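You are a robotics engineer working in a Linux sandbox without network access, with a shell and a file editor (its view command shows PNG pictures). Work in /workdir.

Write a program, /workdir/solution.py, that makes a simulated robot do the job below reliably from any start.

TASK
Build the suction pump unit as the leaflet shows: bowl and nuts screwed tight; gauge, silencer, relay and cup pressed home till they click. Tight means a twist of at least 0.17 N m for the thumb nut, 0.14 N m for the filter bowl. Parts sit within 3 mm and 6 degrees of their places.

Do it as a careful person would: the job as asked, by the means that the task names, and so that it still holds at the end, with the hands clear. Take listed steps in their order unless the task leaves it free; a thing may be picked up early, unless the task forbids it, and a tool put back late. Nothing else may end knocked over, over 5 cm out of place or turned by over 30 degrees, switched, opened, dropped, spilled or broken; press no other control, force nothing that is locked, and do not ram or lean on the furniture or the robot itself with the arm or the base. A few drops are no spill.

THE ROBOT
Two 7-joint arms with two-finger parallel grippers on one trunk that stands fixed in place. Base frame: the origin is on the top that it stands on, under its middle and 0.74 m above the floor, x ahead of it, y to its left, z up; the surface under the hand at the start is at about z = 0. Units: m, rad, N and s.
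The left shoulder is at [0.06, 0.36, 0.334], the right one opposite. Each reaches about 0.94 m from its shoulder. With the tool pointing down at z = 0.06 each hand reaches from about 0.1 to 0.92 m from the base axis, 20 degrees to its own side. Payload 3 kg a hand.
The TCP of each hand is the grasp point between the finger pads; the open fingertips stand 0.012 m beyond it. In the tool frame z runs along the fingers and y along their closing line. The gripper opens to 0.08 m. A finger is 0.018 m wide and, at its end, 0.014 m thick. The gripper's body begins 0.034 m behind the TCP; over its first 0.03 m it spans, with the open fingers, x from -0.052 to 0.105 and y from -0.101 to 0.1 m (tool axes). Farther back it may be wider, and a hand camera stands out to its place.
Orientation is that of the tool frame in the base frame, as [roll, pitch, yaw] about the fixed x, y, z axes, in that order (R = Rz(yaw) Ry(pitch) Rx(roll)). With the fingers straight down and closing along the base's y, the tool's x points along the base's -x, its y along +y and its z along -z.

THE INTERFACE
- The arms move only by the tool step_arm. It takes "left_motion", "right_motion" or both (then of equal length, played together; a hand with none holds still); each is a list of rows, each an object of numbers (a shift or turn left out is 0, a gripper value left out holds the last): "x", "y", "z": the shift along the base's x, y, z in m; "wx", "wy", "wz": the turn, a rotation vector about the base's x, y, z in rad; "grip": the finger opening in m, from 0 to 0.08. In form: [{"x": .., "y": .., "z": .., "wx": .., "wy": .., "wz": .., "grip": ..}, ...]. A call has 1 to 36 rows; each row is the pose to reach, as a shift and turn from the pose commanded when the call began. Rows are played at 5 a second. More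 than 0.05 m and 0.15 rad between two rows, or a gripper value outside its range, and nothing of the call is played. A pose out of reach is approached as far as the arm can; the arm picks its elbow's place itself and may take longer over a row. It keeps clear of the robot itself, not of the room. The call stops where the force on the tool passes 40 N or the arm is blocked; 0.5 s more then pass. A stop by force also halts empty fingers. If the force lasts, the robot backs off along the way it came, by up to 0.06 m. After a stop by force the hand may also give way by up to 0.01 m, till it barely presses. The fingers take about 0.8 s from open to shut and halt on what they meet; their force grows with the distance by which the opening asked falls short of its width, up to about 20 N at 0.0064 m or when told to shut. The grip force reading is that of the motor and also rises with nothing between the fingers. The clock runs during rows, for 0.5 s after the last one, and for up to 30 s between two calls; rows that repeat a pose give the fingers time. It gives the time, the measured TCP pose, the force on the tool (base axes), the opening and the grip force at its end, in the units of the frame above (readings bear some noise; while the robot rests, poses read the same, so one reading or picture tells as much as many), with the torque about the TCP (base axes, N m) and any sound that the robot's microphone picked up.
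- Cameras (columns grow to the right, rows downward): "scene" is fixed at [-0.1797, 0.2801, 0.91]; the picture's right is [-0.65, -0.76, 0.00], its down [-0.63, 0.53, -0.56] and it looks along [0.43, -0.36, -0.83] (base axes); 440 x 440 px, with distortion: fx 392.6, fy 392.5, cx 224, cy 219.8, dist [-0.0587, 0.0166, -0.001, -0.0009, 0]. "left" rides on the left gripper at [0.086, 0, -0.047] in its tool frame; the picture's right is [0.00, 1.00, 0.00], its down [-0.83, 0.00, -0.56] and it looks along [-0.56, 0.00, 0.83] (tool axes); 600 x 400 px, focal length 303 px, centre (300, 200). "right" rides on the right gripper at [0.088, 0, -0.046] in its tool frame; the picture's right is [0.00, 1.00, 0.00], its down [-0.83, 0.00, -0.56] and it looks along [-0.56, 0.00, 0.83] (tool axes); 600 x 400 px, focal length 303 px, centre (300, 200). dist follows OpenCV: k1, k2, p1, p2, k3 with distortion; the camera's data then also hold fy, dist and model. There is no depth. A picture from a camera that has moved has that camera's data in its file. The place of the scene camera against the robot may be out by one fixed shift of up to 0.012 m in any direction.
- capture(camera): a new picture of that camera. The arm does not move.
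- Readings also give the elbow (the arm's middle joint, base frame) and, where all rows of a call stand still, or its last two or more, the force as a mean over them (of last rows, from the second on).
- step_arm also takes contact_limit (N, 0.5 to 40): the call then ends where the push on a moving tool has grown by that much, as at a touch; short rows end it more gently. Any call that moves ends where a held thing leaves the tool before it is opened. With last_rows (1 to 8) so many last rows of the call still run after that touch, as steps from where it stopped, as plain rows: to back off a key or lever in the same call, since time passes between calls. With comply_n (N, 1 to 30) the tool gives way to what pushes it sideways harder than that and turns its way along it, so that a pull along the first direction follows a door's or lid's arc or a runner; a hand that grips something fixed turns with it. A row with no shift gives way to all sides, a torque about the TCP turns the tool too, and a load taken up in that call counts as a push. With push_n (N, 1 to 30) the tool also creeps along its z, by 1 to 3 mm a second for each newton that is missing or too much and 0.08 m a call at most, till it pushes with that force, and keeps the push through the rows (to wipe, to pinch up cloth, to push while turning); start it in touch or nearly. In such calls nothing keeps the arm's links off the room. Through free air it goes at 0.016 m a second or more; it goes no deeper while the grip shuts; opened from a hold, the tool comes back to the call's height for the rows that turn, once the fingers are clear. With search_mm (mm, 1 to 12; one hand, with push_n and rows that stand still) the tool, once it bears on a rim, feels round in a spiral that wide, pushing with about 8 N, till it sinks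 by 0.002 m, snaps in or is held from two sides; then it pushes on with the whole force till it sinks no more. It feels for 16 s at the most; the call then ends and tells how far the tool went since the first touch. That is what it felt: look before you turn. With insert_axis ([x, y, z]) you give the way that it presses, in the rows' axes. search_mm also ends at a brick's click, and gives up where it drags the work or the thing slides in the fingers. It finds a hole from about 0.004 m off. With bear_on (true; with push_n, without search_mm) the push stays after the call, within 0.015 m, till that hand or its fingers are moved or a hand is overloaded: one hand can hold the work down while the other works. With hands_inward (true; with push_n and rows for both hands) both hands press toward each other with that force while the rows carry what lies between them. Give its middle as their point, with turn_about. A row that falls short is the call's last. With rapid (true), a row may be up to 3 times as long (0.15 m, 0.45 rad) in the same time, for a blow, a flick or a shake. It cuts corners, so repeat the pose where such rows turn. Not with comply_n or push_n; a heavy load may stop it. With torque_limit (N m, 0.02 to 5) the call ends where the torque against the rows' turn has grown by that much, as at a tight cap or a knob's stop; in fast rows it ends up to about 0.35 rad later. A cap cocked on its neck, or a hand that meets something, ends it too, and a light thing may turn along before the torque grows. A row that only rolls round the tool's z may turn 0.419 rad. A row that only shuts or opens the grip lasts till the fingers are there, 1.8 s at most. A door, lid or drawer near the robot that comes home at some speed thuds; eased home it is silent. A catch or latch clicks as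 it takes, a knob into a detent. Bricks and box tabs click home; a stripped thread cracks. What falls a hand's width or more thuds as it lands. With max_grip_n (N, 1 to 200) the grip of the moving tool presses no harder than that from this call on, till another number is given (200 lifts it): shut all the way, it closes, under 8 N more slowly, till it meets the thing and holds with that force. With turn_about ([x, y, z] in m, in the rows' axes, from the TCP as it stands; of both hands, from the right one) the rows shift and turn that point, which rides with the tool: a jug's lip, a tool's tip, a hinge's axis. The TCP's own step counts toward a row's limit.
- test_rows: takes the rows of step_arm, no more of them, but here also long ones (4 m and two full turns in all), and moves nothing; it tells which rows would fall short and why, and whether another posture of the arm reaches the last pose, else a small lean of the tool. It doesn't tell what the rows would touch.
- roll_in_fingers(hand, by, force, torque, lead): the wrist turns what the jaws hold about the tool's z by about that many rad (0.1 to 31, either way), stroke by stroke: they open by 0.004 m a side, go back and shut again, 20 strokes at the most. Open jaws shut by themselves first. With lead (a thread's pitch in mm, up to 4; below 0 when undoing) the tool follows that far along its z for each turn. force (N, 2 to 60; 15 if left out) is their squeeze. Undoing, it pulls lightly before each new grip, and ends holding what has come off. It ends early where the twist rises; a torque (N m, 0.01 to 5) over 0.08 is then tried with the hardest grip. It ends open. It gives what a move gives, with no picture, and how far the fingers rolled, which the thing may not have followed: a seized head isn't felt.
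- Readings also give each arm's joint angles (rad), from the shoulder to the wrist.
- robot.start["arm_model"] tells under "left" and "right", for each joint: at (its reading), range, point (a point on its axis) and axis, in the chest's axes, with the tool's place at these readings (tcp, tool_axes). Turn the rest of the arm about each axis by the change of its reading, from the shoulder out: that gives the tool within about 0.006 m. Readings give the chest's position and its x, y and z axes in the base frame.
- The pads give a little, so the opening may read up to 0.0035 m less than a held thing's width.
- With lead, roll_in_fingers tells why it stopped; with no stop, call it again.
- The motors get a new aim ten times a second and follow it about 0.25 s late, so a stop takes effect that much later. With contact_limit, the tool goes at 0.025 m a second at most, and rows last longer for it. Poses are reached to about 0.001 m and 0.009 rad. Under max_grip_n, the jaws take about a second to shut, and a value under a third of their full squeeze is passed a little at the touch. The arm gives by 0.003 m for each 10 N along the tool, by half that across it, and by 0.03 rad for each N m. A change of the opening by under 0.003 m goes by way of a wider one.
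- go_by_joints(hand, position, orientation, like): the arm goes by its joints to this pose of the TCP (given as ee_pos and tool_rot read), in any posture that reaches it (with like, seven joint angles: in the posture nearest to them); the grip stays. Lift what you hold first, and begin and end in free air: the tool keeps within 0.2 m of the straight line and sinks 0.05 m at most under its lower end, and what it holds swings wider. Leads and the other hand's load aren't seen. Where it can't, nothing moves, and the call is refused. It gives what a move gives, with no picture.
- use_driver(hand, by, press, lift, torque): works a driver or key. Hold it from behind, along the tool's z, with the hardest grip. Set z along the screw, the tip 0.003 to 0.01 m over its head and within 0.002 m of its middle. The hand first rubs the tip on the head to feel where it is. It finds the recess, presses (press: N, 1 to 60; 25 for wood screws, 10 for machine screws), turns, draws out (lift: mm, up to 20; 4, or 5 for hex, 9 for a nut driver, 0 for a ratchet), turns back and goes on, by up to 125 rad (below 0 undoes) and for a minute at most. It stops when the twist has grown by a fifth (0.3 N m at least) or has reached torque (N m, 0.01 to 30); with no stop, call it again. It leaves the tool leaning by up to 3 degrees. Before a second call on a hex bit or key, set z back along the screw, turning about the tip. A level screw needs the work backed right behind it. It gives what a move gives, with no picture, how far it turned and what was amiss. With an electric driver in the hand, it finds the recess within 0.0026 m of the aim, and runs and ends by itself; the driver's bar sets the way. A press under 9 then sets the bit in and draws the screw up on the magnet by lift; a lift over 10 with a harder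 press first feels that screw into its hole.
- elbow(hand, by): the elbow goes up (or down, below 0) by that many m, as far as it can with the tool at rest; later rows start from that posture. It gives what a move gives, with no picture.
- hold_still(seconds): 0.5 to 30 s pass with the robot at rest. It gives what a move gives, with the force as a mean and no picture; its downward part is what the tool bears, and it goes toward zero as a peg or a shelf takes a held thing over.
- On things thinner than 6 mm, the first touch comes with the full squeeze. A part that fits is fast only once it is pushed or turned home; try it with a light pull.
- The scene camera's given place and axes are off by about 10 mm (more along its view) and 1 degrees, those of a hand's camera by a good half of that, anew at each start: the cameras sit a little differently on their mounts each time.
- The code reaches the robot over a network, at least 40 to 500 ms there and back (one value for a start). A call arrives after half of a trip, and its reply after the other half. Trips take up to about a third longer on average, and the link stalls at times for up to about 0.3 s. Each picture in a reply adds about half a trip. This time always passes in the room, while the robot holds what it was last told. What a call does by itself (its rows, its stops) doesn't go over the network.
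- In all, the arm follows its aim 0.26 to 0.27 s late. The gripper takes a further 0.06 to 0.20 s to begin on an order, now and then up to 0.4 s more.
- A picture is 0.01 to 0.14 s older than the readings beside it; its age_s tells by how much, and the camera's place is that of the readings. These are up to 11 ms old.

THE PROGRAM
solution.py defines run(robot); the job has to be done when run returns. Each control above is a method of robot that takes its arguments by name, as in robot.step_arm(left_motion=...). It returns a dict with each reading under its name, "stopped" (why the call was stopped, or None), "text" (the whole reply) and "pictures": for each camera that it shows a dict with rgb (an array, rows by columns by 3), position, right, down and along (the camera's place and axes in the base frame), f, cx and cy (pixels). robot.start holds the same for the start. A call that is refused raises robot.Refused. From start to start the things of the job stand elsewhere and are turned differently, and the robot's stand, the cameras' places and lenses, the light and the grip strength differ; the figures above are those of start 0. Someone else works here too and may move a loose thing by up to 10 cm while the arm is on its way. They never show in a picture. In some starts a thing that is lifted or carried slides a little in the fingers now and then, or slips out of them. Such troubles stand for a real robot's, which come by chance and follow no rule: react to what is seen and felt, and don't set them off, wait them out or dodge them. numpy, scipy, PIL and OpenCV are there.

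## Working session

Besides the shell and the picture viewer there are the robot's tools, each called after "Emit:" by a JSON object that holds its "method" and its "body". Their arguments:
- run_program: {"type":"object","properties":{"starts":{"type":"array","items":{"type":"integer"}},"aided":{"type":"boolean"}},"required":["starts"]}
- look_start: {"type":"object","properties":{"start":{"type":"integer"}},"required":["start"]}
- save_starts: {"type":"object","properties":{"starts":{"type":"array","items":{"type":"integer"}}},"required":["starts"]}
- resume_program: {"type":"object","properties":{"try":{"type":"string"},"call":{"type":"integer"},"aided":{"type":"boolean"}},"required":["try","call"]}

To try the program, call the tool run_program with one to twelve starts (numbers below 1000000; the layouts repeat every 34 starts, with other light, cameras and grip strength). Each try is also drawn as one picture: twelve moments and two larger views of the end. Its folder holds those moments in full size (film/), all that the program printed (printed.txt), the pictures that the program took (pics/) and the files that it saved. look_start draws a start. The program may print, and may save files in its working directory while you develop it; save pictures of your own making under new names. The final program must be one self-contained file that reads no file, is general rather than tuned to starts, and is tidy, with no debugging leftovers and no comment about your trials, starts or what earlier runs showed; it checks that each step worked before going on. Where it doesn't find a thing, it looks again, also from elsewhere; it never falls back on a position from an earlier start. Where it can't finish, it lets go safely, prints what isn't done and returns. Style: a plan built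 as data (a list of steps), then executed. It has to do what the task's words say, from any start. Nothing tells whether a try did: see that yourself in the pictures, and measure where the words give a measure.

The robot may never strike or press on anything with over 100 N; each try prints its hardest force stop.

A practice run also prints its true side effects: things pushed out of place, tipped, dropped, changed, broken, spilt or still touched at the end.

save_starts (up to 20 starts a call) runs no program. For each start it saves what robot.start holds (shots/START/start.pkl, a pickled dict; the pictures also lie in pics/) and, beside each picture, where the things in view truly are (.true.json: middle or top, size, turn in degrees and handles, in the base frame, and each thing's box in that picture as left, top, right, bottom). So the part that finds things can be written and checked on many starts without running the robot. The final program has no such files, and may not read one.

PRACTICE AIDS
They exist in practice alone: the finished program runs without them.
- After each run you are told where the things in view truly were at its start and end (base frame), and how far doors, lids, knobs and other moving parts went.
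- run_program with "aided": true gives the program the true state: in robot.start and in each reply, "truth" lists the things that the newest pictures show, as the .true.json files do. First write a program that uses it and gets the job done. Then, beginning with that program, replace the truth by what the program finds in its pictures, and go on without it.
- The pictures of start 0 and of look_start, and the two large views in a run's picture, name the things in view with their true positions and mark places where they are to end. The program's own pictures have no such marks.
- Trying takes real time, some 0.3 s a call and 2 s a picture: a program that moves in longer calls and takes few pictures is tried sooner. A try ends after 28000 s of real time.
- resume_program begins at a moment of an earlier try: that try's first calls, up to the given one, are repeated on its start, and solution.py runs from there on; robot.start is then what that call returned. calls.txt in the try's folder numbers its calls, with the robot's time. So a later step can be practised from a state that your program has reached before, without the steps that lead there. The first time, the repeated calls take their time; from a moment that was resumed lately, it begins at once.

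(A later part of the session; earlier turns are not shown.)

```bash
cd /workdir; cat src/a_geometry.py src/d1_edges.py
```

```text
"""Builds the suction pump unit with two arms.

The hand cameras find the work by fitting shape models to the edges and colours in their pictures.
Every move is checked against a model of the room, and every step of PLAN is checked before the next.
Lengths are in metres, except in the shape tables, which are in millimetres.
"""
from collections import Counter
from contextlib import suppress
from dataclasses import dataclass, field
from functools import cache, cached_property, lru_cache, partial
from itertools import product
from operator import attrgetter, itemgetter

import cv2
import numpy as np
from scipy.spatial import cKDTree
from scipy.spatial.transform import Rotation

MM = 0.001
QUARTER = np.pi / 2
UP = np.array([0.0, 0.0, 1.0])
DOWN = np.diag([-1.0, 1.0, -1.0])
inv = np.linalg.inv
first = itemgetter(0)


class Trouble(Exception):
    """Something that was tried did not work."""


# ---------------------------------------------------------------- poses

def norm(v):
    return np.sqrt(np.einsum('...i,...i', v, v))


def unit(v):
    v = np.asarray(v, float)
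    return v / np.maximum(norm(v), 1e-12)[..., None]


def turn(axis, angle):
    """Rotation about the x, y or z axis (0, 1, 2), for one angle or an array of angles."""
    angle = np.asarray(angle, float)
    i, j = (axis + 1) % 3, (axis + 2) % 3
    m = np.zeros(angle.shape + (3, 3))
    m[..., axis, axis] = 1
    m[..., i, i] = m[..., j, j] = np.cos(angle)
    m[..., j, i] = np.sin(angle)
    m[..., i, j] = -m[..., j, i]
    return m


def frame(rot=np.eye(3), pos=(0, 0, 0)):
    """Homogeneous poses from rotations and positions."""
    rot, pos = np.asarray(rot, float), np.asarray(pos, float)
    m = np.zeros(np.broadcast_shapes(rot.shape[:-2], pos.shape[:-1]) + (4, 4))
    m[..., :3, :3], m[..., :3, 3], m[..., 3, 3] = rot, pos, 1
    return m


def shift(*pos):
    return frame(pos=pos[0] if len(pos) == 1 else pos)


def spin(angle):
    return frame(turn(2, angle))


def apply(pose, points):
    """Points carried by one pose, or by each of an array of poses."""
    origin = pose[..., None, :3, 3] if pose.ndim > 2 else pose[:3, 3]
    return np.asarray(points) @ np.swapaxes(pose[..., :3, :3], -1, -2) + origin


def rotvec(rot):
    return Rotation.from_matrix(rot).as_rotvec()


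def rotmat(vec):
    return Rotation.from_rotvec(vec).as_matrix()


def euler(pose):
    """Roll, pitch and yaw about the fixed axes."""
    yaw = np.arctan2(pose[1, 0], pose[0, 0])
    rest = turn(2, -yaw) @ pose[:3, :3]
    return [float(np.arctan2(-rest[1, 2], rest[1, 1])), float(np.arctan2(-rest[2, 0], rest[0, 0])), float(yaw)]


def angle_between(a, b):
    return np.arccos(np.clip((unit(a) * unit(b)).sum(-1), -1, 1))


def about(point, rot):
    """A rotation, or an array of them, about a point."""
    return frame(rot, point) @ shift(-np.asarray(point))


def lattice(*axes):
    return np.array(list(product(*axes)), float)


def ticks(reach, step):
    return np.arange(-round(reach / step), round(reach / step) + 1) * step


def swing(a, b):
    """The shortest rotation that takes direction a to direction b."""
    axis = np.cross(a, b)
    if norm(axis) < 1e-9:
        axis = np.cross(a, [0.6, 0.8, 0.0])
    return rotmat(unit(axis) * angle_between(a, b))


def between(a, b, t):
    """Poses at the fractions t of the straight way from pose a to pose b."""
    t = np.asarray(t, float)[:, None]
    rot = rotmat(t * rotvec(b[:3, :3] @ a[:3, :3].T)) @ a[:3, :3]
    return frame(rot, a[:3, 3] + t * (b[:3, 3] - a[:3, 3]))


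def spread(weights, count):
    """Evenly spaced marks along pieces of these lengths: each mark's piece and its fraction of that piece."""
    ends = np.cumsum(weights)
    marks = (np.arange(count) + 0.5) * ends[-1] / count
    which = np.searchsorted(ends, marks)
    return which, (1 - (ends[which] - marks) / weights[which])[:, None]


# ---------------------------------------------------------------- shapes

@dataclass
class Solid:
    """A convex piece between a lower and an upper ring of corners.

    Smooth sides show as edges only in outline. Its lower and upper rim are each 'sharp', 'soft' like that, or 'joined'.
    """
    lower: np.ndarray
    upper: np.ndarray
    paint: str
    smooth: bool = False
    rims: str = 'sharp sharp'


def rod(radius, z0, z1, paint='grey', at=(0, 0), flare=None, sides=None, phase=0.0, rims='sharp sharp'):
    """An upright cylinder, a cone that flares to another radius, or a prism with so many sides."""
    n = sides or int(np.clip(2 * round(0.8 * radius), 12, 28))
    t = phase + 2 * np.pi * np.arange(n) / n
    ring = np.c_[np.cos(t), np.sin(t)] * (1 if sides else 1 + (np.pi / n) ** 2 / 3)
    lower = np.c_[ring * radius + at, np.full(n, z0)]
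    upper = np.c_[ring * (flare or radius) + at, np.full(n, z1)]
    return Solid(lower * MM, upper * MM, paint, not sides, rims)


def slab(x0, x1, y0, y1, z0, z1, paint='grey'):
    ring = np.array([[x0, y0], [x1, y0], [x1, y1], [x0, y1]], float)
    return Solid(np.c_[ring, np.full(4, z0)] * MM, np.c_[ring, np.full(4, z1)] * MM, paint)


def block(width, depth, z0, z1, paint, at=(0, 0)):
    return slab(at[0] - width / 2, at[0] + width / 2, at[1] - depth / 2, at[1] + depth / 2, z0, z1, paint)


def mouth(radius, z, at=(0, 0), paint='hole'):
    """The opening of a hole, drawn as a thin disc on the face."""
    return rod(radius, z - 0.03, z + 0.03, paint, at)


class Shape:
    """A rigid body made of convex solids, with its edges, its faces and points on its surface."""

    def __init__(self, *solids, spacing=0.004):
        self.solids = solids
        self.planes, self.bounds = [], []
        edges, skin, normals, paints = [], [], [], []
        for k, s in enumerate(solids):
            n = len(s.lower)
            low, high = np.roll(s.lower, -1, 0), np.roll(s.upper, -1, 0)
            sides = unit(np.cross(low - s.lower, s.upper - s.lower))
            ends = unit([np.cross(s.lower[2] - s.lower[0], s.lower[1] - s.lower[0]),
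                         np.cross(s.upper[1] - s.upper[0], s.upper[2] - s.upper[0])])
            faces = np.vstack([sides, ends])
            anchors = np.vstack([s.lower, s.lower[0], s.upper[0]])
            self.planes.append(np.c_[faces, -(faces * anchors).sum(1)].astype(np.float32))
            corners = np.vstack([s.lower, s.upper])
            self.bounds.append((corners.mean(0), norm(corners - corners.mean(0)).max()))
            for i in range(n):
                edges.append((s.lower[i], s.upper[i], sides[i - 1], sides[i], s.smooth, k))
                edges += [(tail[i], head[i], end, sides[i], rim == 'soft', k) for tail, head, end, rim in zip(
                    (s.lower, s.upper), (low, high), ends, s.rims.split()) if rim != 'joined']
                for *quad, normal in ((s.lower[i], low[i], s.upper[i], high[i], sides[i]),
                                      (s.lower[i], low[i], s.lower.mean(0), s.lower.mean(0), ends[0]),
                                      (s.upper[i], high[i], s.upper.mean(0), s.upper.mean(0), ends[1])):
                    points = self._patch(*quad, spacing)
                    skin.append(points)
                    normals += [normal] * len(points)
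                    paints += [s.paint] * len(points)
        self.tail, self.head, self.face_a, self.face_b, self.smooth, self.owner = map(np.array, zip(*edges))
        skin = np.vstack(skin)
        outer = self.distance(skin) > -1e-5
        self.skin, self.normals, self.paints = skin[outer], np.array(normals)[outer], np.array(paints)[outer]
        self.corners = np.vstack([np.vstack([s.lower, s.upper]) for s in solids])
        rims = [a + np.linspace(0, 1, int(norm(b - a) / spacing) + 2)[1:-1, None] * (b - a)
                for a, b in zip(self.tail, self.head)]
        cloud = np.vstack([self.corners, self.skin] + rims)
        self.cloud = cloud[np.unique(np.rint(cloud * 4 / spacing), axis=0, return_index=True)[1]]
        self.middle = (self.corners.min(0) + self.corners.max(0)) / 2
        self.radius = norm(self.corners - self.middle).max()

    @staticmethod
    def _patch(a, b, c, d, spacing):
        rows = max(1, round(norm(c + d - a - b) / 2 / spacing))
        points = []
        for v in (np.arange(rows) + 0.5) / rows:
            left, right = a + v * (c - a), b + v * (d - b)
            count = max(1, round(norm(right - left) / spacing))
            points.append(left + ((np.arange(count) + 0.5) / count)[:, None] * (right - left))
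        return np.vstack(points)

    def centre_of(self, paint):
        """The middle of the faces of one paint, or of the whole surface if it has none."""
        return np.average(self.skin, 0, (self.paints == paint) + 1e-6)

    def edges_from(self, eye):
        """The edges that face an eye: sharp ones, and the outlines of round faces."""
        a, b = (((eye - self.tail) * face).sum(1) > 0 for face in (self.face_a, self.face_b))
        return np.flatnonzero(np.where(self.smooth, a != b, a | b))

    def distance(self, points):
        """Distance of points from the body: below zero inside, never more than the true one outside."""
        flat = points.reshape(-1, 3).T.astype(np.float32)
        nearest = [(planes[:, :3] @ flat + planes[:, 3:]).max(0) for planes in self.planes]
        return np.min(nearest, 0).reshape(points.shape[:-1])

    def hides(self, eyes, points, slack=0.0004):
        """Whether the body lies between each point and its eye."""
        rays = eyes - points
        length = norm(rays)
        rays, points = (rays / length[:, None]).astype(np.float32), points.astype(np.float32)
        hidden = np.zeros(len(points), bool)
        for (centre, radius), planes in zip(self.bounds, self.planes):
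            offset = centre - points
            miss = (offset * offset).sum(1) - np.maximum((offset * rays).sum(1), 0) ** 2
            near = np.flatnonzero((miss < radius ** 2) & ~hidden)
            if len(near):
                rate = planes[:, :3] @ rays[near].T
                cut = -(planes[:, :3] @ points[near].T + planes[:, 3:] + 2e-5) / np.where(rate == 0, 1e-9, rate)
                enter = np.where(rate < 0, cut, slack).max(0).clip(slack)
                hidden[near] = enter < np.minimum(np.where(rate >= 0, cut, 9).min(0), length[near])
        return hidden


@dataclass(eq=False)
class Thing:
    """A shape at a pose."""
    name: str
    shape: Shape
    pose: np.ndarray = field(default_factory=frame)

    @property
    def centre(self):
        return apply(self.pose, self.shape.middle)

    @property
    def axis(self):
        return self.pose[:3, 2]

    @property
    def bottom(self):
        return apply(self.pose, self.shape.corners)[:, 2].min()

    def cloud(self):
        return apply(self.pose, self.shape.cloud)

    def distance(self, points):
        return self.shape.distance(apply(inv(self.pose), points))

    def hides(self, eyes, points):
        back = inv(self.pose)
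        return self.shape.hides(apply(back, eyes), apply(back, points))

    def at(self, pose):
        return Thing(self.name, self.shape, pose)


# ---------------------------------------------------------------- pictures

MOUNT = frame(np.array([[0, 1, 0], [-0.8266, 0, -0.563], [-0.563, 0, 0.8266]]).T, (0.087, 0, -0.0465))


def sample(image, uv):
    """Bilinear samples of an image at points of any array shape."""
    flat = (uv.reshape(-1, 2) - 0.5).astype(np.float32)
    padded = np.vstack([flat, np.zeros((-len(flat) % 512 or 512, 2), np.float32)]).reshape(-1, 512, 2)
    values = cv2.remap(image, padded, None, cv2.INTER_LINEAR, borderMode=cv2.BORDER_REPLICATE)
    return values.reshape((-1,) + image.shape[2:])[:len(flat)].reshape(uv.shape[:-1] + image.shape[2:])


@dataclass(eq=False)
class Camera:
    """What has been learnt about a hand camera: its pose in the tool frame and its colour cast.

    Its anchor is a match of the hand's own pads, which ties that pose down at close range.
    """
    hand: str
    mount: np.ndarray
    greys: list = field(default_factory=list)
    anchor: object = None


def given_pose(picture):
    axes = np.array([picture['right'], picture['down'], picture['along']], float).T
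    return frame(Rotation.from_matrix(axes).as_matrix(), picture['position'])


class View:
    """One picture of a hand camera, with the tool's pose and opening at that time."""

    def __init__(self, picture, camera, tool, opening):
        self.picture, self.camera, self.tool, self.opening = picture, camera, tool, opening
        self.rgb = np.asarray(picture['rgb'], np.uint8)
        self.focal, self.centre = picture['f'], np.array([picture['cx'], picture['cy']])
        self.size = np.array(self.rgb.shape[1::-1])
        self.fine = cv2.GaussianBlur(self.rgb.astype(np.uint16) * 256, (0, 0), 0.6)
        self.fingers = [Thing('fingers', finger_shape(round(opening, 4)), tool)]
        camera.greys.append(grey_of(self.rgb))

    @property
    def pose(self):
        return self.tool @ self.camera.mount

    @property
    def eye(self):
        return self.pose[:3, 3]

    def project(self, points):
        local = (points - self.eye) @ self.pose[:3, :3]
        return local[..., :2] / np.maximum(local[..., 2:], 1e-4) * self.focal + self.centre

    def rays(self, uv):
        flat = (np.asarray(uv, float) - self.centre) / self.focal
        return unit(np.concatenate([flat, np.ones(flat.shape[:-1] + (1,))], -1)) @ self.pose[:3, :3].T

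    def on_level(self, uv, z):
        rays = self.rays(uv)
        return self.eye + rays * ((z - self.eye[2]) / np.minimum(rays[..., 2:], -1e-3))

    def shows(self, points, occluders=(), border=3):
        """Whether each point is in the picture and hidden neither by the fingers nor by the occluders."""
        uv = self.project(points)
        seen = ((uv > border) & (uv < self.size - border)).all(-1)
        for thing in (*self.fingers, *occluders):
            index = np.flatnonzero(seen)
            if len(index):
                seen[index] = ~thing.hides(self.eye, points[index])
        return seen


@cache
def finger_shape(opening):
    boxes = hand_boxes(opening, fingers_only=True) / MM + [-1.5, 1.5]
    return Shape(*[slab(*box.ravel()) for box in boxes], spacing=1)


# ---------------------------------------------------------------- fitting shapes to edges

FREE, FLAT, FIXED = np.ones(6), np.array([1, 1, 0, 0, 0, 1]), np.zeros(6)


def outline(view, thing, occluders=(), pitch=3.0):
    """Points on the edges of a thing that the view shows, and the edges' directions, in the thing's frame."""
    shape = thing.shape
    index = shape.edges_from(apply(inv(thing.pose), view.eye))
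    tail, head = shape.tail[index], shape.head[index]
    length = np.minimum(norm(view.project(apply(thing.pose, head)) - view.project(apply(thing.pose, tail))), 500)
    which, t = spread(length, int(length.sum() / pitch) + 1)
    points = tail[which] + t * (head - tail)[which]
    seen = view.shows(apply(thing.pose, points), (thing, *occluders))
    return points[seen], unit(head - tail)[which][seen], index[which][seen]


def across(view, points, directions):
    """Pixel places of edge points, and the edges' normals there."""
    uv = view.project(points)
    tangent = unit(view.project(points + MM * directions) - uv)
    return uv, tangent[..., ::-1] * [-1, 1]


def contrast(a, b):
    """How clearly two colours differ, from 0 to 1."""
    step = norm(a - b) / (6 + np.minimum(norm(a), norm(b)) * 0.025)
    return step ** 2 / (1 + step ** 2)


def find_edges(view, uv, normal, reach):
    """For each point the offset along its normal to the likeliest edge, and that edge's weight."""
    count = int(2 * reach) + 3
    offsets = np.arange(-count, count + 1) * 0.5
    line = sample(view.fine, uv[:, None] + offsets[:, None] * normal[:, None]) / np.float32(256)
    rise, offsets = norm(line[:, 2:] - line[:, :-2]), offsets[2:-2]
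    before, peak, after = rise[:, :-2], rise[:, 1:-1], rise[:, 2:]
    weight = contrast(line[:, 4:], line[:, :-4]) * ((peak >= before) & (peak > after))
    best = (weight * (1 + 0.15 * np.log1p(peak)) * np.exp(-(offsets / reach) ** 2)).argmax(1)
    pick = np.arange(len(uv)), best
    nudge = (before[pick] - after[pick]) / np.minimum(before[pick] - 2 * peak[pick] + after[pick], -1e-6) / 4
    return offsets[best] + np.clip(nudge, -0.25, 0.25), weight[pick]


class Match:
    """Points on a thing's edges, each paired with the edge line that a picture shows near it."""

    def __init__(self, view, thing, reach, occluders=(), pitch=3.0):
        self.view, self.reach = view, reach
        self.points, directions, self.edges = outline(view, thing, occluders, pitch)
        uv, self.normal = across(view, apply(thing.pose, self.points), directions @ thing.pose[:3, :3].T)
        self.miss, self.weight = find_edges(view, uv, self.normal, reach)
        self.line = (uv * self.normal).sum(1) + self.miss

    def equations(self, pose):
        """The points at a pose, their pixel shifts per metre of motion, their misses and robust weights."""
        view, points = self.view, apply(pose, self.points)
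        local = (points - view.eye) @ view.pose[:3, :3]
        lean = (self.normal * local[:, :2]).sum(1) / local[:, 2]
        slope = (np.c_[self.normal, -lean] * view.focal / local[:, 2:]) @ view.pose[:3, :3].T
        miss = self.line - (view.project(points) * self.normal).sum(1)
        return points, slope, miss, self.weight / (1 + (miss / (0.4 * self.reach)) ** 2)


def nudged(pose, twist, pivot):
    """A pose shifted by twist[:3] and turned by twist[3:] about a pivot."""
    return frame(rotmat(twist[3:]), pivot + twist[:3]) @ shift(-pivot) @ pose


def solve(thing, matches, freedom=FREE, cameras=(), prior=None):
    """One Gauss-Newton step for a thing's pose, and for the mounts of the cameras named.

    A prior is a pose that the thing is believed to have, the spread of its six coordinates, and their axes.
    """
    size = 6 + 6 * len(cameras)
    stiffness, pull = np.diag([4e4] * 3 + [20.0] * 3 + [1e3] * (size - 6)), np.zeros(size)
    terms = [(match, thing.pose, freedom, 1) for match in matches]
    for match, pose, free, trust in terms + [(c.anchor, c.anchor.view.tool, FIXED, 40) for c in cameras]:
        points, slope, miss, weight = match.equations(pose)
        rows, view, weight = np.zeros((len(miss), size)), match.view, trust * weight
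        rows[:, :6] = np.c_[slope, np.cross(points - thing.centre, slope)] * free
        if view.camera in cameras:
            at, axes = 6 + 6 * cameras.index(view.camera), view.pose[:3, :3]
            rows[:, at:at + 6] = -np.c_[slope @ axes, np.cross(points - view.eye, slope) @ axes]
        stiffness += rows.T @ (rows * weight[:, None])
        pull += rows.T @ (weight * miss)
    if prior is not None:
        belief, axes = thing.at(prior[0]), np.kron(np.eye(2), prior[2])
        firmness = axes @ np.diag(9 * freedom / np.square(prior[1])) @ axes.T
        stiffness[:6, :6] += firmness
        pull[:6] += firmness @ np.r_[belief.centre - thing.centre, rotvec(belief.pose[:3, :3] @ thing.pose[:3, :3].T)]
    step = np.linalg.solve(stiffness, pull).reshape(-1, 6)
    for camera, twist in zip(cameras, step[1:]):
        camera.mount = camera.mount @ frame(rotmat(twist[3:]), twist[:3])
    return thing.at(nudged(thing.pose, step[0], thing.centre))


def fit(thing, views, reaches=(4, 3, 2, 1.5), freedom=FREE, occluders=(), cameras=(), prior=None):
    """A thing moved so that its edges lie on those in the pictures."""
    for reach in reaches:
        matches = [Match(view, thing, reach, occluders) for view in views]
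        for _ in range(2):
            thing = solve(thing, matches, freedom, cameras, prior)
    return thing
```

```bash
cd /workdir; cat src/d2_colour.py src/d3_find.py src/d4_room.py
```

```text
# ---------------------------------------------------------------- colours and templates

# Redness and blueness against green, their spread along and across that tint, and the range of log brightness.
PAINTS = {
    'red': (0.52, -0.03, 0.10, 0.03, -1.2, 2), 'orange': (0.37, -0.25, 0.10, 0.035, -0.9, 2),
    'bronze': (0.34, -0.25, 0.07, 0.025, -0.8, 0.4), 'brass': (0.19, -0.43, 0.075, 0.045, -1.1, 2),
    'amber': (0.33, -0.36, 0.08, 0.05, -0.8, 2),
    'wood': (0.16, -0.20, 0.04, 0.02, -0.8, 2), 'blue': (-0.28, 0.42, 0.08, 0.04, -1, 2),
    'glass': (-0.13, 0.13, 0.05, 0.015, -0.45, 2), 'sky': (-0.12, 0.08, 0.035, 0.012, -0.6, 2),
    'slate': (-0.07, 0.10, 0.03, 0.018, -1.5, -0.2), 'dark': (0.0, 0.02, 0.07, 0.05, -9, -0.7),
    'white': (0.0, -0.015, 0.04, 0.025, 0.18, 2), 'cream': (0.012, -0.042, 0.02, 0.015, -0.55, 2),
    'dial': (0.02, -0.03, 0.09, 0.04, -0.45, 2), 'grey': (0.0, -0.005, 0.05, 0.04, -0.6, 2), 'steel': (-0.01, 0.03, 0.07, 0.06, -0.65, 2),
    'hole': (0.0, 0.01, 9, 9, -9, -0.4), 'any': (0.0, 0.01, 9, 9, -9, 9)}
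LAYERS = {paint: k for k, paint in enumerate(PAINTS)}
PLAIN = ('cream', 'dial', 'grey', 'steel', 'hole', 'any')
BEARINGS, PAD = 8, 64


def grey_of(rgb):
    """The commonest near-neutral colour of a picture, which is that of the table and the walls."""
    pixels = rgb[:300:4, ::4].reshape(-1, 3).astype(float)
    pixels = np.vstack([pixels[(pixels.min(1) > 50) & (pixels.max(1) < 250)], np.ones(3)])
    tints, grey = pixels / pixels.mean(1, keepdims=True), np.ones(3)
    for width in (0.12, 0.06, 0.04, 0.04):
        weight = np.exp(-(norm(tints - grey) / width) ** 2)
        grey = weight @ tints / weight.sum()
    return grey


def colour_features(rgb, grey):
    """Redness and blueness against green, and log brightness against the table nearby, for each pixel."""
    balanced = cv2.GaussianBlur(rgb.astype(np.float32), (0, 0), 0.7) / grey.astype(np.float32)
    red, green, blue = cv2.split(cv2.resize(balanced, None, fx=1 / 8, fy=1 / 8, interpolation=cv2.INTER_AREA) + 1)
    ground = (blue < 1.03 * green) & (blue > 0.55 * green) & (red < 1.4 * green) & (red > 0.5 * np.percentile(red, 70))
    weight = ground.astype(np.float32) + np.float32(1e-4)
    for _ in range(2):
        total, count = (cv2.GaussianBlur(a, (0, 0), 3.5) + 0.05 * cv2.GaussianBlur(a, (0, 0), 12)
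                        for a in (weight * red, weight))
        level = total / count
        weight = ground / (1 + (np.log(red / level) / 0.12) ** 2) + np.float32(1e-4)
    red, green, blue = cv2.split(balanced)
    level, bright = cv2.resize(level, red.shape[::-1]), np.maximum(np.maximum(red, green), blue)
    scale = bright + 0.15 * level
    return (red - green) / scale, (blue - green) / scale, np.log((bright + 0.05 * level) / (1.05 * level))


@lru_cache(7)
def layers(view):
    """For each pixel of a padded picture, how well it matches each paint, and an edge of each bearing."""
    red, blue, light = colour_features(view.rgb, np.median(view.camera.greys, 0))
    maps = []
    for r, b, along, athwart, low, high in PAINTS.values():
        c, s = unit([r, b]).astype(np.float32)
        miss = ((((red - r) * c + (blue - b) * s) / along) ** 2 + (((blue - b) * c - (red - r) * s) / athwart) ** 2
                + (np.maximum(np.maximum(low - light, light - high), 0) / 0.07) ** 2)
        maps.append(1 / (1 + (miss / 4) ** 2))
    logs = cv2.GaussianBlur(np.log(view.rgb + np.float32(25)), (0, 0), 1.0)
    dx, dy = (cv2.Sobel(logs, -1, *order) / 8 for order in ((1, 0), (0, 1)))
    xx, xy, yy = (np.einsum('...i,...i', *pair) for pair in ((dx, dx), (dx, dy), (dy, dy)))
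    energy, coherence = xx + yy, np.hypot(xx - yy, 2 * xy) + 1e-9
    ridge = energy / (energy + 0.025 ** 2) * np.sqrt(energy / (cv2.dilate(energy, np.ones((5, 5))) + 1e-9))
    for bearing in np.arange(BEARINGS, dtype=np.float32) * np.pi / BEARINGS:
        agreement = ((xx - yy) * np.cos(2 * bearing) + 2 * xy * np.sin(2 * bearing)) / coherence
        maps.append(ridge * np.maximum(agreement, 0) ** 2)
    stack = np.full((len(maps), *(view.size[::-1] + 2 * PAD)), 50, np.uint8)
    fingers = np.zeros(view.size[::-1], np.uint8)
    for solid in view.fingers[0].shape.solids:
        corners = view.project(apply(view.tool, np.vstack([solid.lower, solid.upper])))
        cv2.fillConvexPoly(fingers, cv2.convexHull(corners.astype(np.int32)), 1)
    for layer, values in zip(stack, maps):
        layer[PAD:-PAD, PAD:-PAD] = np.where(fingers, 50, 255 * values)
    return stack


@cache
def template(shape, direction):
    """Where a shape seen from a direction has its paints, its edges, and the background just outside it."""
    count = 48 if shape.radius < 0.08 else 120
    eye = shape.middle + unit(direction) * max(0.22, 2.5 * shape.radius)
    facing = (shape.normals * unit(eye - shape.skin)).sum(1)
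    seen = np.flatnonzero(facing > 0.05)
    seen = seen[~shape.hides(eye, shape.skin[seen])]
    area = {paint: facing[seen][shape.paints[seen] == paint].sum() for paint in set(shape.paints[seen])}
    weights = facing[seen] * [(0.01 if paint == 'any' else area[paint] ** -0.5) for paint in shape.paints[seen]]
    faces = seen[np.argsort(shape.paints[seen], kind='stable')]
    faces = faces[spread(weights[np.argsort(shape.paints[seen], kind='stable')], count)[0]]

    index = shape.edges_from(eye)
    tail, run = shape.tail[index], shape.head[index] - shape.tail[index]
    which, t = spread(norm(np.cross(run, unit(eye - tail))), 6 * count)
    points, run, owners = tail[which] + t * run[which], unit(run[which]), shape.owner[index][which]
    seen = ~shape.hides(eye, points)
    points, run, owners = points[seen], run[seen], owners[seen]
    edges = spread(np.ones(len(points)), count)[0]

    aside = unit(np.cross(run, eye - points)) * max(0.003, 0.06 * shape.radius)
    halo, paints = np.vstack([points + aside, points - aside]), np.tile([shape.solids[k].paint for k in owners], 2)
    outside = ~shape.hides(eye, 2 * halo - eye)
    vivid = outside & ~np.isin(paints, PLAIN)
    ring = spread(vivid + 1e-6 * outside + 1e-12, count // 2)[0]
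    ring_layers = [LAYERS[paint if vivid.any() else 'white'] for paint in paints[ring]]
    return (np.vstack([shape.skin[faces], points[edges], halo[ring]]), run[edges],
            np.array([LAYERS[paint] for paint in shape.paints[faces]] + [0] * count + ring_layers))


def scan(view, shape, poses, shifts=((0, 0),), thinning=1):
    """How well a picture shows a shape at each pose, moved by each shift in pixels: paint, edges and clear halo."""
    back = np.einsum('nji,nj->ni', poses[:, :3, :3], view.eye - poses[:, :3, 3]) - shape.middle
    directions, which = np.unique(np.rint(unit(back) * (7 if shape.radius < 0.08 else 2)), axis=0, return_inverse=True)
    points, run, layer = (np.array(part)[which.ravel(), ::thinning]
                          for part in zip(*[template(shape, tuple(d)) for d in directions]))
    count, rot = run.shape[1], np.swapaxes(poses[:, :3, :3], 1, 2)
    points = points @ rot + poses[:, None, :3, 3]
    normal = across(view, points[:, count:2 * count], run @ rot)[1]
    bearing = np.rint(np.arctan2(normal[..., 1], normal[..., 0]) / np.pi * BEARINGS).astype(int) % BEARINGS
    layer[:, count:2 * count] = len(PAINTS) + bearing
    stack, shifts = layers(view), np.asarray(shifts)
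    reach = np.abs(shifts).max()
    uv = np.clip(np.floor(view.project(points)) + PAD, reach, view.size + 2 * PAD - 1 - reach).astype(int)
    flat = (layer * stack.shape[1] + uv[..., 1]) * stack.shape[2] + uv[..., 0]
    values = stack.take(flat.T[:, :, None].astype(np.int32) + (shifts @ [1, stack.shape[2]]).astype(np.int32))
    paint, edges, halo = (part.sum(0, np.uint16) / (255 * len(part)) for part in np.split(values, [count, 2 * count]))
    return paint, edges, 1 - halo


def likeness(view, shape, poses, shifts=((0, 0),)):
    paint, edges, clear = scan(view, shape, poses, shifts)
    return paint * edges * clear


# ---------------------------------------------------------------- finding the parts

BOARD_TOP = 0.008


@cache
def stances(kind):
    """The poses in which a part may rest on a level face, with its middle above the origin."""
    rots = []
    for tilt in kind.tilts:
        level = tilt in (0, 180)
        span = 360 / (kind.sides or 360) if level else 180 if tilt == 90 and kind.flips else 360
        rots += [turn(2, np.radians(bearing)) @ turn(1, np.radians(tilt)) for bearing in np.arange(0, span, 15)]
    rots = np.array(rots)
    origins = -rots @ kind.shape.middle
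    origins[:, 2] = -(kind.shape.corners @ rots[:, 2].T).min(0)
    return frame(rots, origins)


def facing(view, poses, kind):
    """The poses of a round part, spun about its axis to show the camera the same side always."""
    if kind.sides:
        return poses
    eye = np.einsum('nji,nj->ni', poses[:, :3, :3], view.eye - poses[:, :3, 3])
    return poses @ spin(np.arctan2(eye[:, 1], eye[:, 0]))


def search(kind, views, poses, offsets, count=1):
    """The poses, each moved by its best offset, that all the views show best, and their likeness."""
    middle = apply(poses, [kind.shape.middle]).mean((0, 1))
    total = np.ones((len(poses), len(offsets)))
    for view in views:
        shifts = np.rint(view.project(middle + offsets) - view.project(middle)).astype(int).clip(-PAD, PAD)
        shifts, index = np.unique(shifts, axis=0, return_inverse=True)
        total *= likeness(view, kind.shape, facing(view, poses, kind), shifts)[:, index.ravel()] + 0.01
    best = np.argsort(-total.max(1))[:count]
    return shift(offsets[total[best].argmax(1)]) @ poses[best], total[best].max(1) ** (1 / len(views))


def merit(thing, views):
    """How well the views bear out a thing at its pose, from 0 to 1."""
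    scores = []
    for view in views:
        paint, _, clear = (part[0, 0] for part in scan(view, thing.shape, thing.pose[None]))
        match = Match(view, thing, 1.5, pitch=2.0)
        scores.append(paint * clear * (match.weight * np.exp(-match.miss ** 2)).sum() / (len(match.miss) + 3))
    return float(np.exp(np.log(np.array(scores) + 0.01).mean()))


def patches(view, paint, least, greatest):
    """The middles of the patches of a paint whose radius, on the table, lies between two sizes in millimetres."""
    layer = layers(view)[LAYERS[paint], PAD:-PAD, PAD:-PAD]
    mask = cv2.morphologyEx((layer > 130).astype(np.uint8), cv2.MORPH_CLOSE, np.ones((3, 3)))
    depth = cv2.distanceTransform(mask, cv2.DIST_L2, 3)
    v, u = np.nonzero((depth == cv2.dilate(depth, np.ones((7, 7)))) & (depth > 1.5))
    uv = np.c_[u, v] + 0.5
    spots = view.on_level(uv, 0.02)
    pixel = ((spots - view.eye) @ view.pose[:3, 2]) / view.focal
    radius, kept = depth[v, u] * pixel, []
    for k in np.argsort(-radius):
        if radius[k] > least * MM and pixel[k] < 0.0018 and all(
                norm(spots[k] - spots[j]) > max(0.01, 1.3 * radius[j]) for j in kept):
            kept.append(k)
    return uv[[k for k in kept if radius[k] < greatest * MM]]


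def sightings(view, name, allowed):
    """Parts of one kind that a picture may show, each with its merit. allowed() tells which places to try."""
    kind, found = KINDS[name], []
    for paint, sizes in kind.marks.items():
        uvs = patches(view, paint, *sizes)
        poses = shift(0, 0, kind.perch * MM + BOARD_TOP / 2) @ stances(kind)
        anchors = apply(poses, [kind.shape.centre_of(paint)])[:, 0]
        slack = 0.04 if kind.shape.radius > 0.05 else 0.012
        offsets = lattice(ticks(slack, 0.003), ticks(slack, 0.003), [0])
        for uv in uvs[allowed(view.on_level(uvs, 0.02))]:
            spots = view.on_level(np.tile(uv, (len(anchors), 1)), anchors[:, 2:])
            best, scores = search(kind, [view], shift(spots - anchors) @ poses, offsets, 2)
            for pose in best[scores > 0.12]:
                resting = pose, [1, 1, 0.003, 0.2, 0.2, 1], np.eye(3)
                thing = fit(Thing(name, kind.shape, pose), [view], (3, 2, 1.5), prior=resting)
                found.append((merit(thing, [view]), thing))
    return found


def flipped(thing):
    """A part whose ends are alike, counted from its other end."""
    return thing.at(thing.pose @ about(thing.shape.middle, turn(0, np.pi)))


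def levelled(thing):
    """A part set flat on its foot on the table or a board, or None if it is far from that."""
    rot = swing(thing.axis, UP) @ thing.pose[:3, :3]
    pose = frame(rot, thing.centre - rot @ thing.shape.middle)
    level = min((0, BOARD_TOP), key=lambda z: abs(z - pose[2, 3]))
    if angle_between(thing.axis, UP) > 0.3 or abs(level - pose[2, 3]) > 0.004:
        return None
    pose[2, 3] = level
    return thing.at(pose)


def polish(thing, views, freedom=FREE, occluders=()):
    """A part fitted to the pictures, after a search for its spin and then again from near its place."""
    kind = KINDS[thing.name]
    thing = fit(thing, views, (4, 3, 2), freedom, occluders)
    spins = np.arange(0, 2 * np.pi / kind.sides, 0.06) if kind.sides else [0.0]
    offsets = lattice(*[ticks(0.002, 0.001)] * 3) * freedom[:3]
    pose = search(kind, views, thing.pose @ spin(spins), np.unique(offsets, axis=0))[0][0]
    return fit(thing.at(pose), views, (2, 1.5, 1.5), freedom, occluders)


def study(name, views, centre, occluders=(), reach=0.012):
    """The pose of a part near a point that some close pictures bear out best, and its merit."""
    kind = KINDS[name]
    poses = stances(kind).copy()
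    poses[:, :3, 3] += centre - apply(poses, [kind.shape.middle])[:, 0]
    rough = search(kind, views, poses, lattice(*[ticks(reach, 0.004)] * 3), 24)[0]
    results = []
    for pose in search(kind, views, rough, lattice(*[ticks(0.003, 0.0015)] * 3), 6)[0]:
        thing = polish(Thing(name, kind.shape, pose), views, FREE, occluders)
        thing = flipped(thing) if kind.flips and thing.axis[2] < 0 else thing
        sunk = max(0, -thing.bottom - 0.001)
        results.append((merit(thing, views) * (1 + 0.05 * thing.axis[2] ** 9) * np.exp(-sunk / 0.01), thing))
    for thing in [flat for _, thing in sorted(results, key=first, reverse=True) if (flat := levelled(thing))][:2]:
        thing = polish(thing, views, FLAT, occluders)
        results.append((1.2 * merit(thing, views), thing))
    return max(results, key=first)


# ---------------------------------------------------------------- finding the large things

def locate(thing, views, low, high, step=0.04, allowed=None):
    """Where on the table a large thing stands, between two corners of (x, y, yaw), searched from coarse to fine."""
    steps = np.array([step, step, step / thing.shape.radius])
    cells = lattice(*[np.arange(a, b + s / 2, s) for a, b, s in zip(low, high, steps)])
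    if allowed:
        cells = cells[allowed(np.c_[cells[:, :2], np.zeros(len(cells))])]
    while True:
        poses = frame(turn(2, cells[:, 2]), np.c_[cells[:, :2], np.zeros(len(cells))])
        evidence = np.zeros(len(cells))
        for view in views:
            uv = view.project(apply(poses, [thing.shape.middle])[:, 0])
            near = np.flatnonzero((np.abs(uv - view.centre) < view.centre + 80).all(1))
            for part in np.array_split(near, len(near) // 1000 + 1) if len(near) else ():
                paint, edges, clear = scan(view, thing.shape, poses[part], thinning=3 if steps[0] > 0.008 else 1)
                evidence[part] += (paint + clear / 2 + min(1.5, 0.008 / steps[0]) * (edges - 0.2) - 0.6)[:, 0]
        if steps[0] < 0.003:
            return thing.at(poses[evidence.argmax()])
        best, steps = cells[np.argsort(-evidence)[:int(8 + 1500 * steps[0])]], steps / 2
        cells = np.unique((best[:, None] + lattice(*[(-1, 0, 1)] * 3) * steps).reshape(-1, 3).round(6), axis=0)


def agreement(thing, views, occluders=(), skip=0):
    """The share of a thing's edges in view that the pictures show where they should be, but for its first solids."""
    matches = [Match(view, thing, 2, occluders, pitch=5) for view in views]
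    hits = np.hstack([(m.weight * np.exp(-m.miss ** 2 / 2))[thing.shape.owner[m.edges] >= skip] for m in matches])
    return hits.sum() / (len(hits) + 20)


def either_way(board, views, occluders):
    """A board fitted to the pictures as it lies and turned by half a turn, whichever shows its fixtures better."""
    options = [fit(board.at(board.pose @ spin(angle)), views, (6, 4, 3, 2), FLAT, occluders) for angle in (0, np.pi)]
    return max(options, key=lambda option: agreement(option, views, occluders, skip=1))


def relocate(thing, views, reach, swivel):
    """A large thing sought near its pose, so far to either side and so far turned."""
    place = np.r_[thing.pose[:2, 3], np.arctan2(thing.pose[1, 0], thing.pose[0, 0])]
    margin = np.array([reach, reach, swivel])
    return locate(thing, views, place - margin, place + margin, reach / 3)


def anchor(views):
    """Ties a camera to its hand by the pads, which stay sharp in a blend of its pictures while all else blurs."""
    last, half = views[-1], views[-1].opening / 2 / MM
    blend = np.mean([view.rgb for view in views], 0)
    view = View({**last.picture, 'rgb': blend}, last.camera, last.tool, last.opening)
    view.fingers, light = [], np.log(cv2.GaussianBlur(blend.mean(2), (0, 0), 1.5) + 20)
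    pads = Thing('pads', Shape(*[block(17.5, 9.15, -5.6, 9.23, 'dark', (0, s * (half + 4.575))) for s in (1, -1)]), view.tool)
    points, directions, _ = outline(view, pads, pitch=4)
    normal = across(view, apply(pads.pose, points), directions @ pads.pose[:3, :3].T)[1]
    offsets = lattice(ticks(0.018, 0.001), ticks(0.018, 0.001), ticks(0.018, 0.003)) @ view.pose[:3, :3].T
    rim, inside = (view.project(apply(pads.pose, p) + offsets[:, None]) for p in (points, pads.shape.skin[::4]))
    steps = np.abs(sample(light, rim + 2 * normal) - sample(light, rim - 2 * normal)).clip(0, 0.5)
    pose = shift(offsets[(steps.mean(1) - 0.3 * sample(light, inside).mean(1)).argmax()]) @ pads.pose
    pads = fit(pads.at(pose), [view], (4, 3, 2, 2), prior=(pose, [1, 1, 1, 0.03, 0.03, 0.03], np.eye(3)))
    view.camera.anchor = Match(view, pads, 1.5)
    view.camera.mount = inv(view.tool) @ shift(view.tool[:3, 3] - pads.pose[:3, 3]) @ view.pose


def calibrate(guesses, views, overviews):
    """The chassis's pose, found together with the mounts of the cameras from pictures all round it."""
    def alone(guess, view):
        thing = fit(relocate(guess, [view], 0.036, 0.12), [view], (8, 6, 5, 4, 3, 2, 2))
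        return agreement(thing, [view]), thing

    cameras = list({view.camera: None for view in views})
    for camera in cameras:
        anchor([view for view in overviews + views if view.camera is camera])
    chassis = max(guesses, key=lambda guess: sum(alone(guess, view)[0] for view in views[:2]))
    matches = [Match(view, thing, 2) for view in views for score, thing in [alone(chassis, view)] if score > 0.4]
    for reach in (50, 50, 20, 10, 5, 2):
        for match in matches + [camera.anchor for camera in cameras]:
            match.reach = reach
        chassis = solve(chassis, matches, FLAT, cameras)
    chassis = fit(chassis, views, (5, 4, 4, 3, 3, 2), FLAT, cameras=cameras)
    return fit(chassis, views + overviews, (4, 3, 3, 2, 2, 1.5, 1.5), FLAT, cameras=cameras)


def wall_foot(views):
    """The y of the line where the side wall meets the table, or None if the pictures show no such line."""
    xs, ys = np.arange(0.0, 0.5, 0.006), np.arange(-1.3, -0.46, 0.001)
    points = lattice(xs, ys, [0])
    strength, count = np.zeros(len(ys)), np.full(len(ys), 1e-6)
    for view in views:
        light = np.log(sample(view.fine, view.project(points)).sum(1) + 5000.0).reshape(len(xs), -1)
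        fall = cv2.GaussianBlur(-np.gradient(light, axis=1), (0, 0), 1.5)
        seen = view.shows(points, (FEET,)).reshape(len(xs), -1)
        rows = seen.sum(0) > 0.6 * len(xs)
        strength[rows] += np.nanpercentile(np.where(seen, -fall, np.nan)[:, rows], 25, axis=0)
        count[rows] += 1
    strength /= count
    return ys[strength.argmax()] if strength.max() > 0.005 else None


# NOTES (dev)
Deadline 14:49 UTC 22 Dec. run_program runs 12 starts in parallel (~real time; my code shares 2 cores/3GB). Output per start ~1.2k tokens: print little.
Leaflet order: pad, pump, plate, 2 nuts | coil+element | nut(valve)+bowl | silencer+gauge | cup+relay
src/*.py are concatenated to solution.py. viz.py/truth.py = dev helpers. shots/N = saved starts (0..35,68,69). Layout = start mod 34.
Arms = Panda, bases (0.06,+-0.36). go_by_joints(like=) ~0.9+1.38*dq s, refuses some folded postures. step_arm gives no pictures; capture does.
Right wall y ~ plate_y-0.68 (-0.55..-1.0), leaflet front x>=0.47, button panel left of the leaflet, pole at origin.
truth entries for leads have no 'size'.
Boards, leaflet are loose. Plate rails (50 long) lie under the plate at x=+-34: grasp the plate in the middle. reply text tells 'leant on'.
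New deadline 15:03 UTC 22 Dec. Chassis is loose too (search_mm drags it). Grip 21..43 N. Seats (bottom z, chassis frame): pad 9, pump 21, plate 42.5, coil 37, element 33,
valve nut touch 72.5 -> tight 66.5 (37 rad), bowl touch 31 -> 25 (19 rad), silencer 15 ('heard: snap', low force). search_mm=4 slid silencer off fitting. push_n=28 slides fingers.
```

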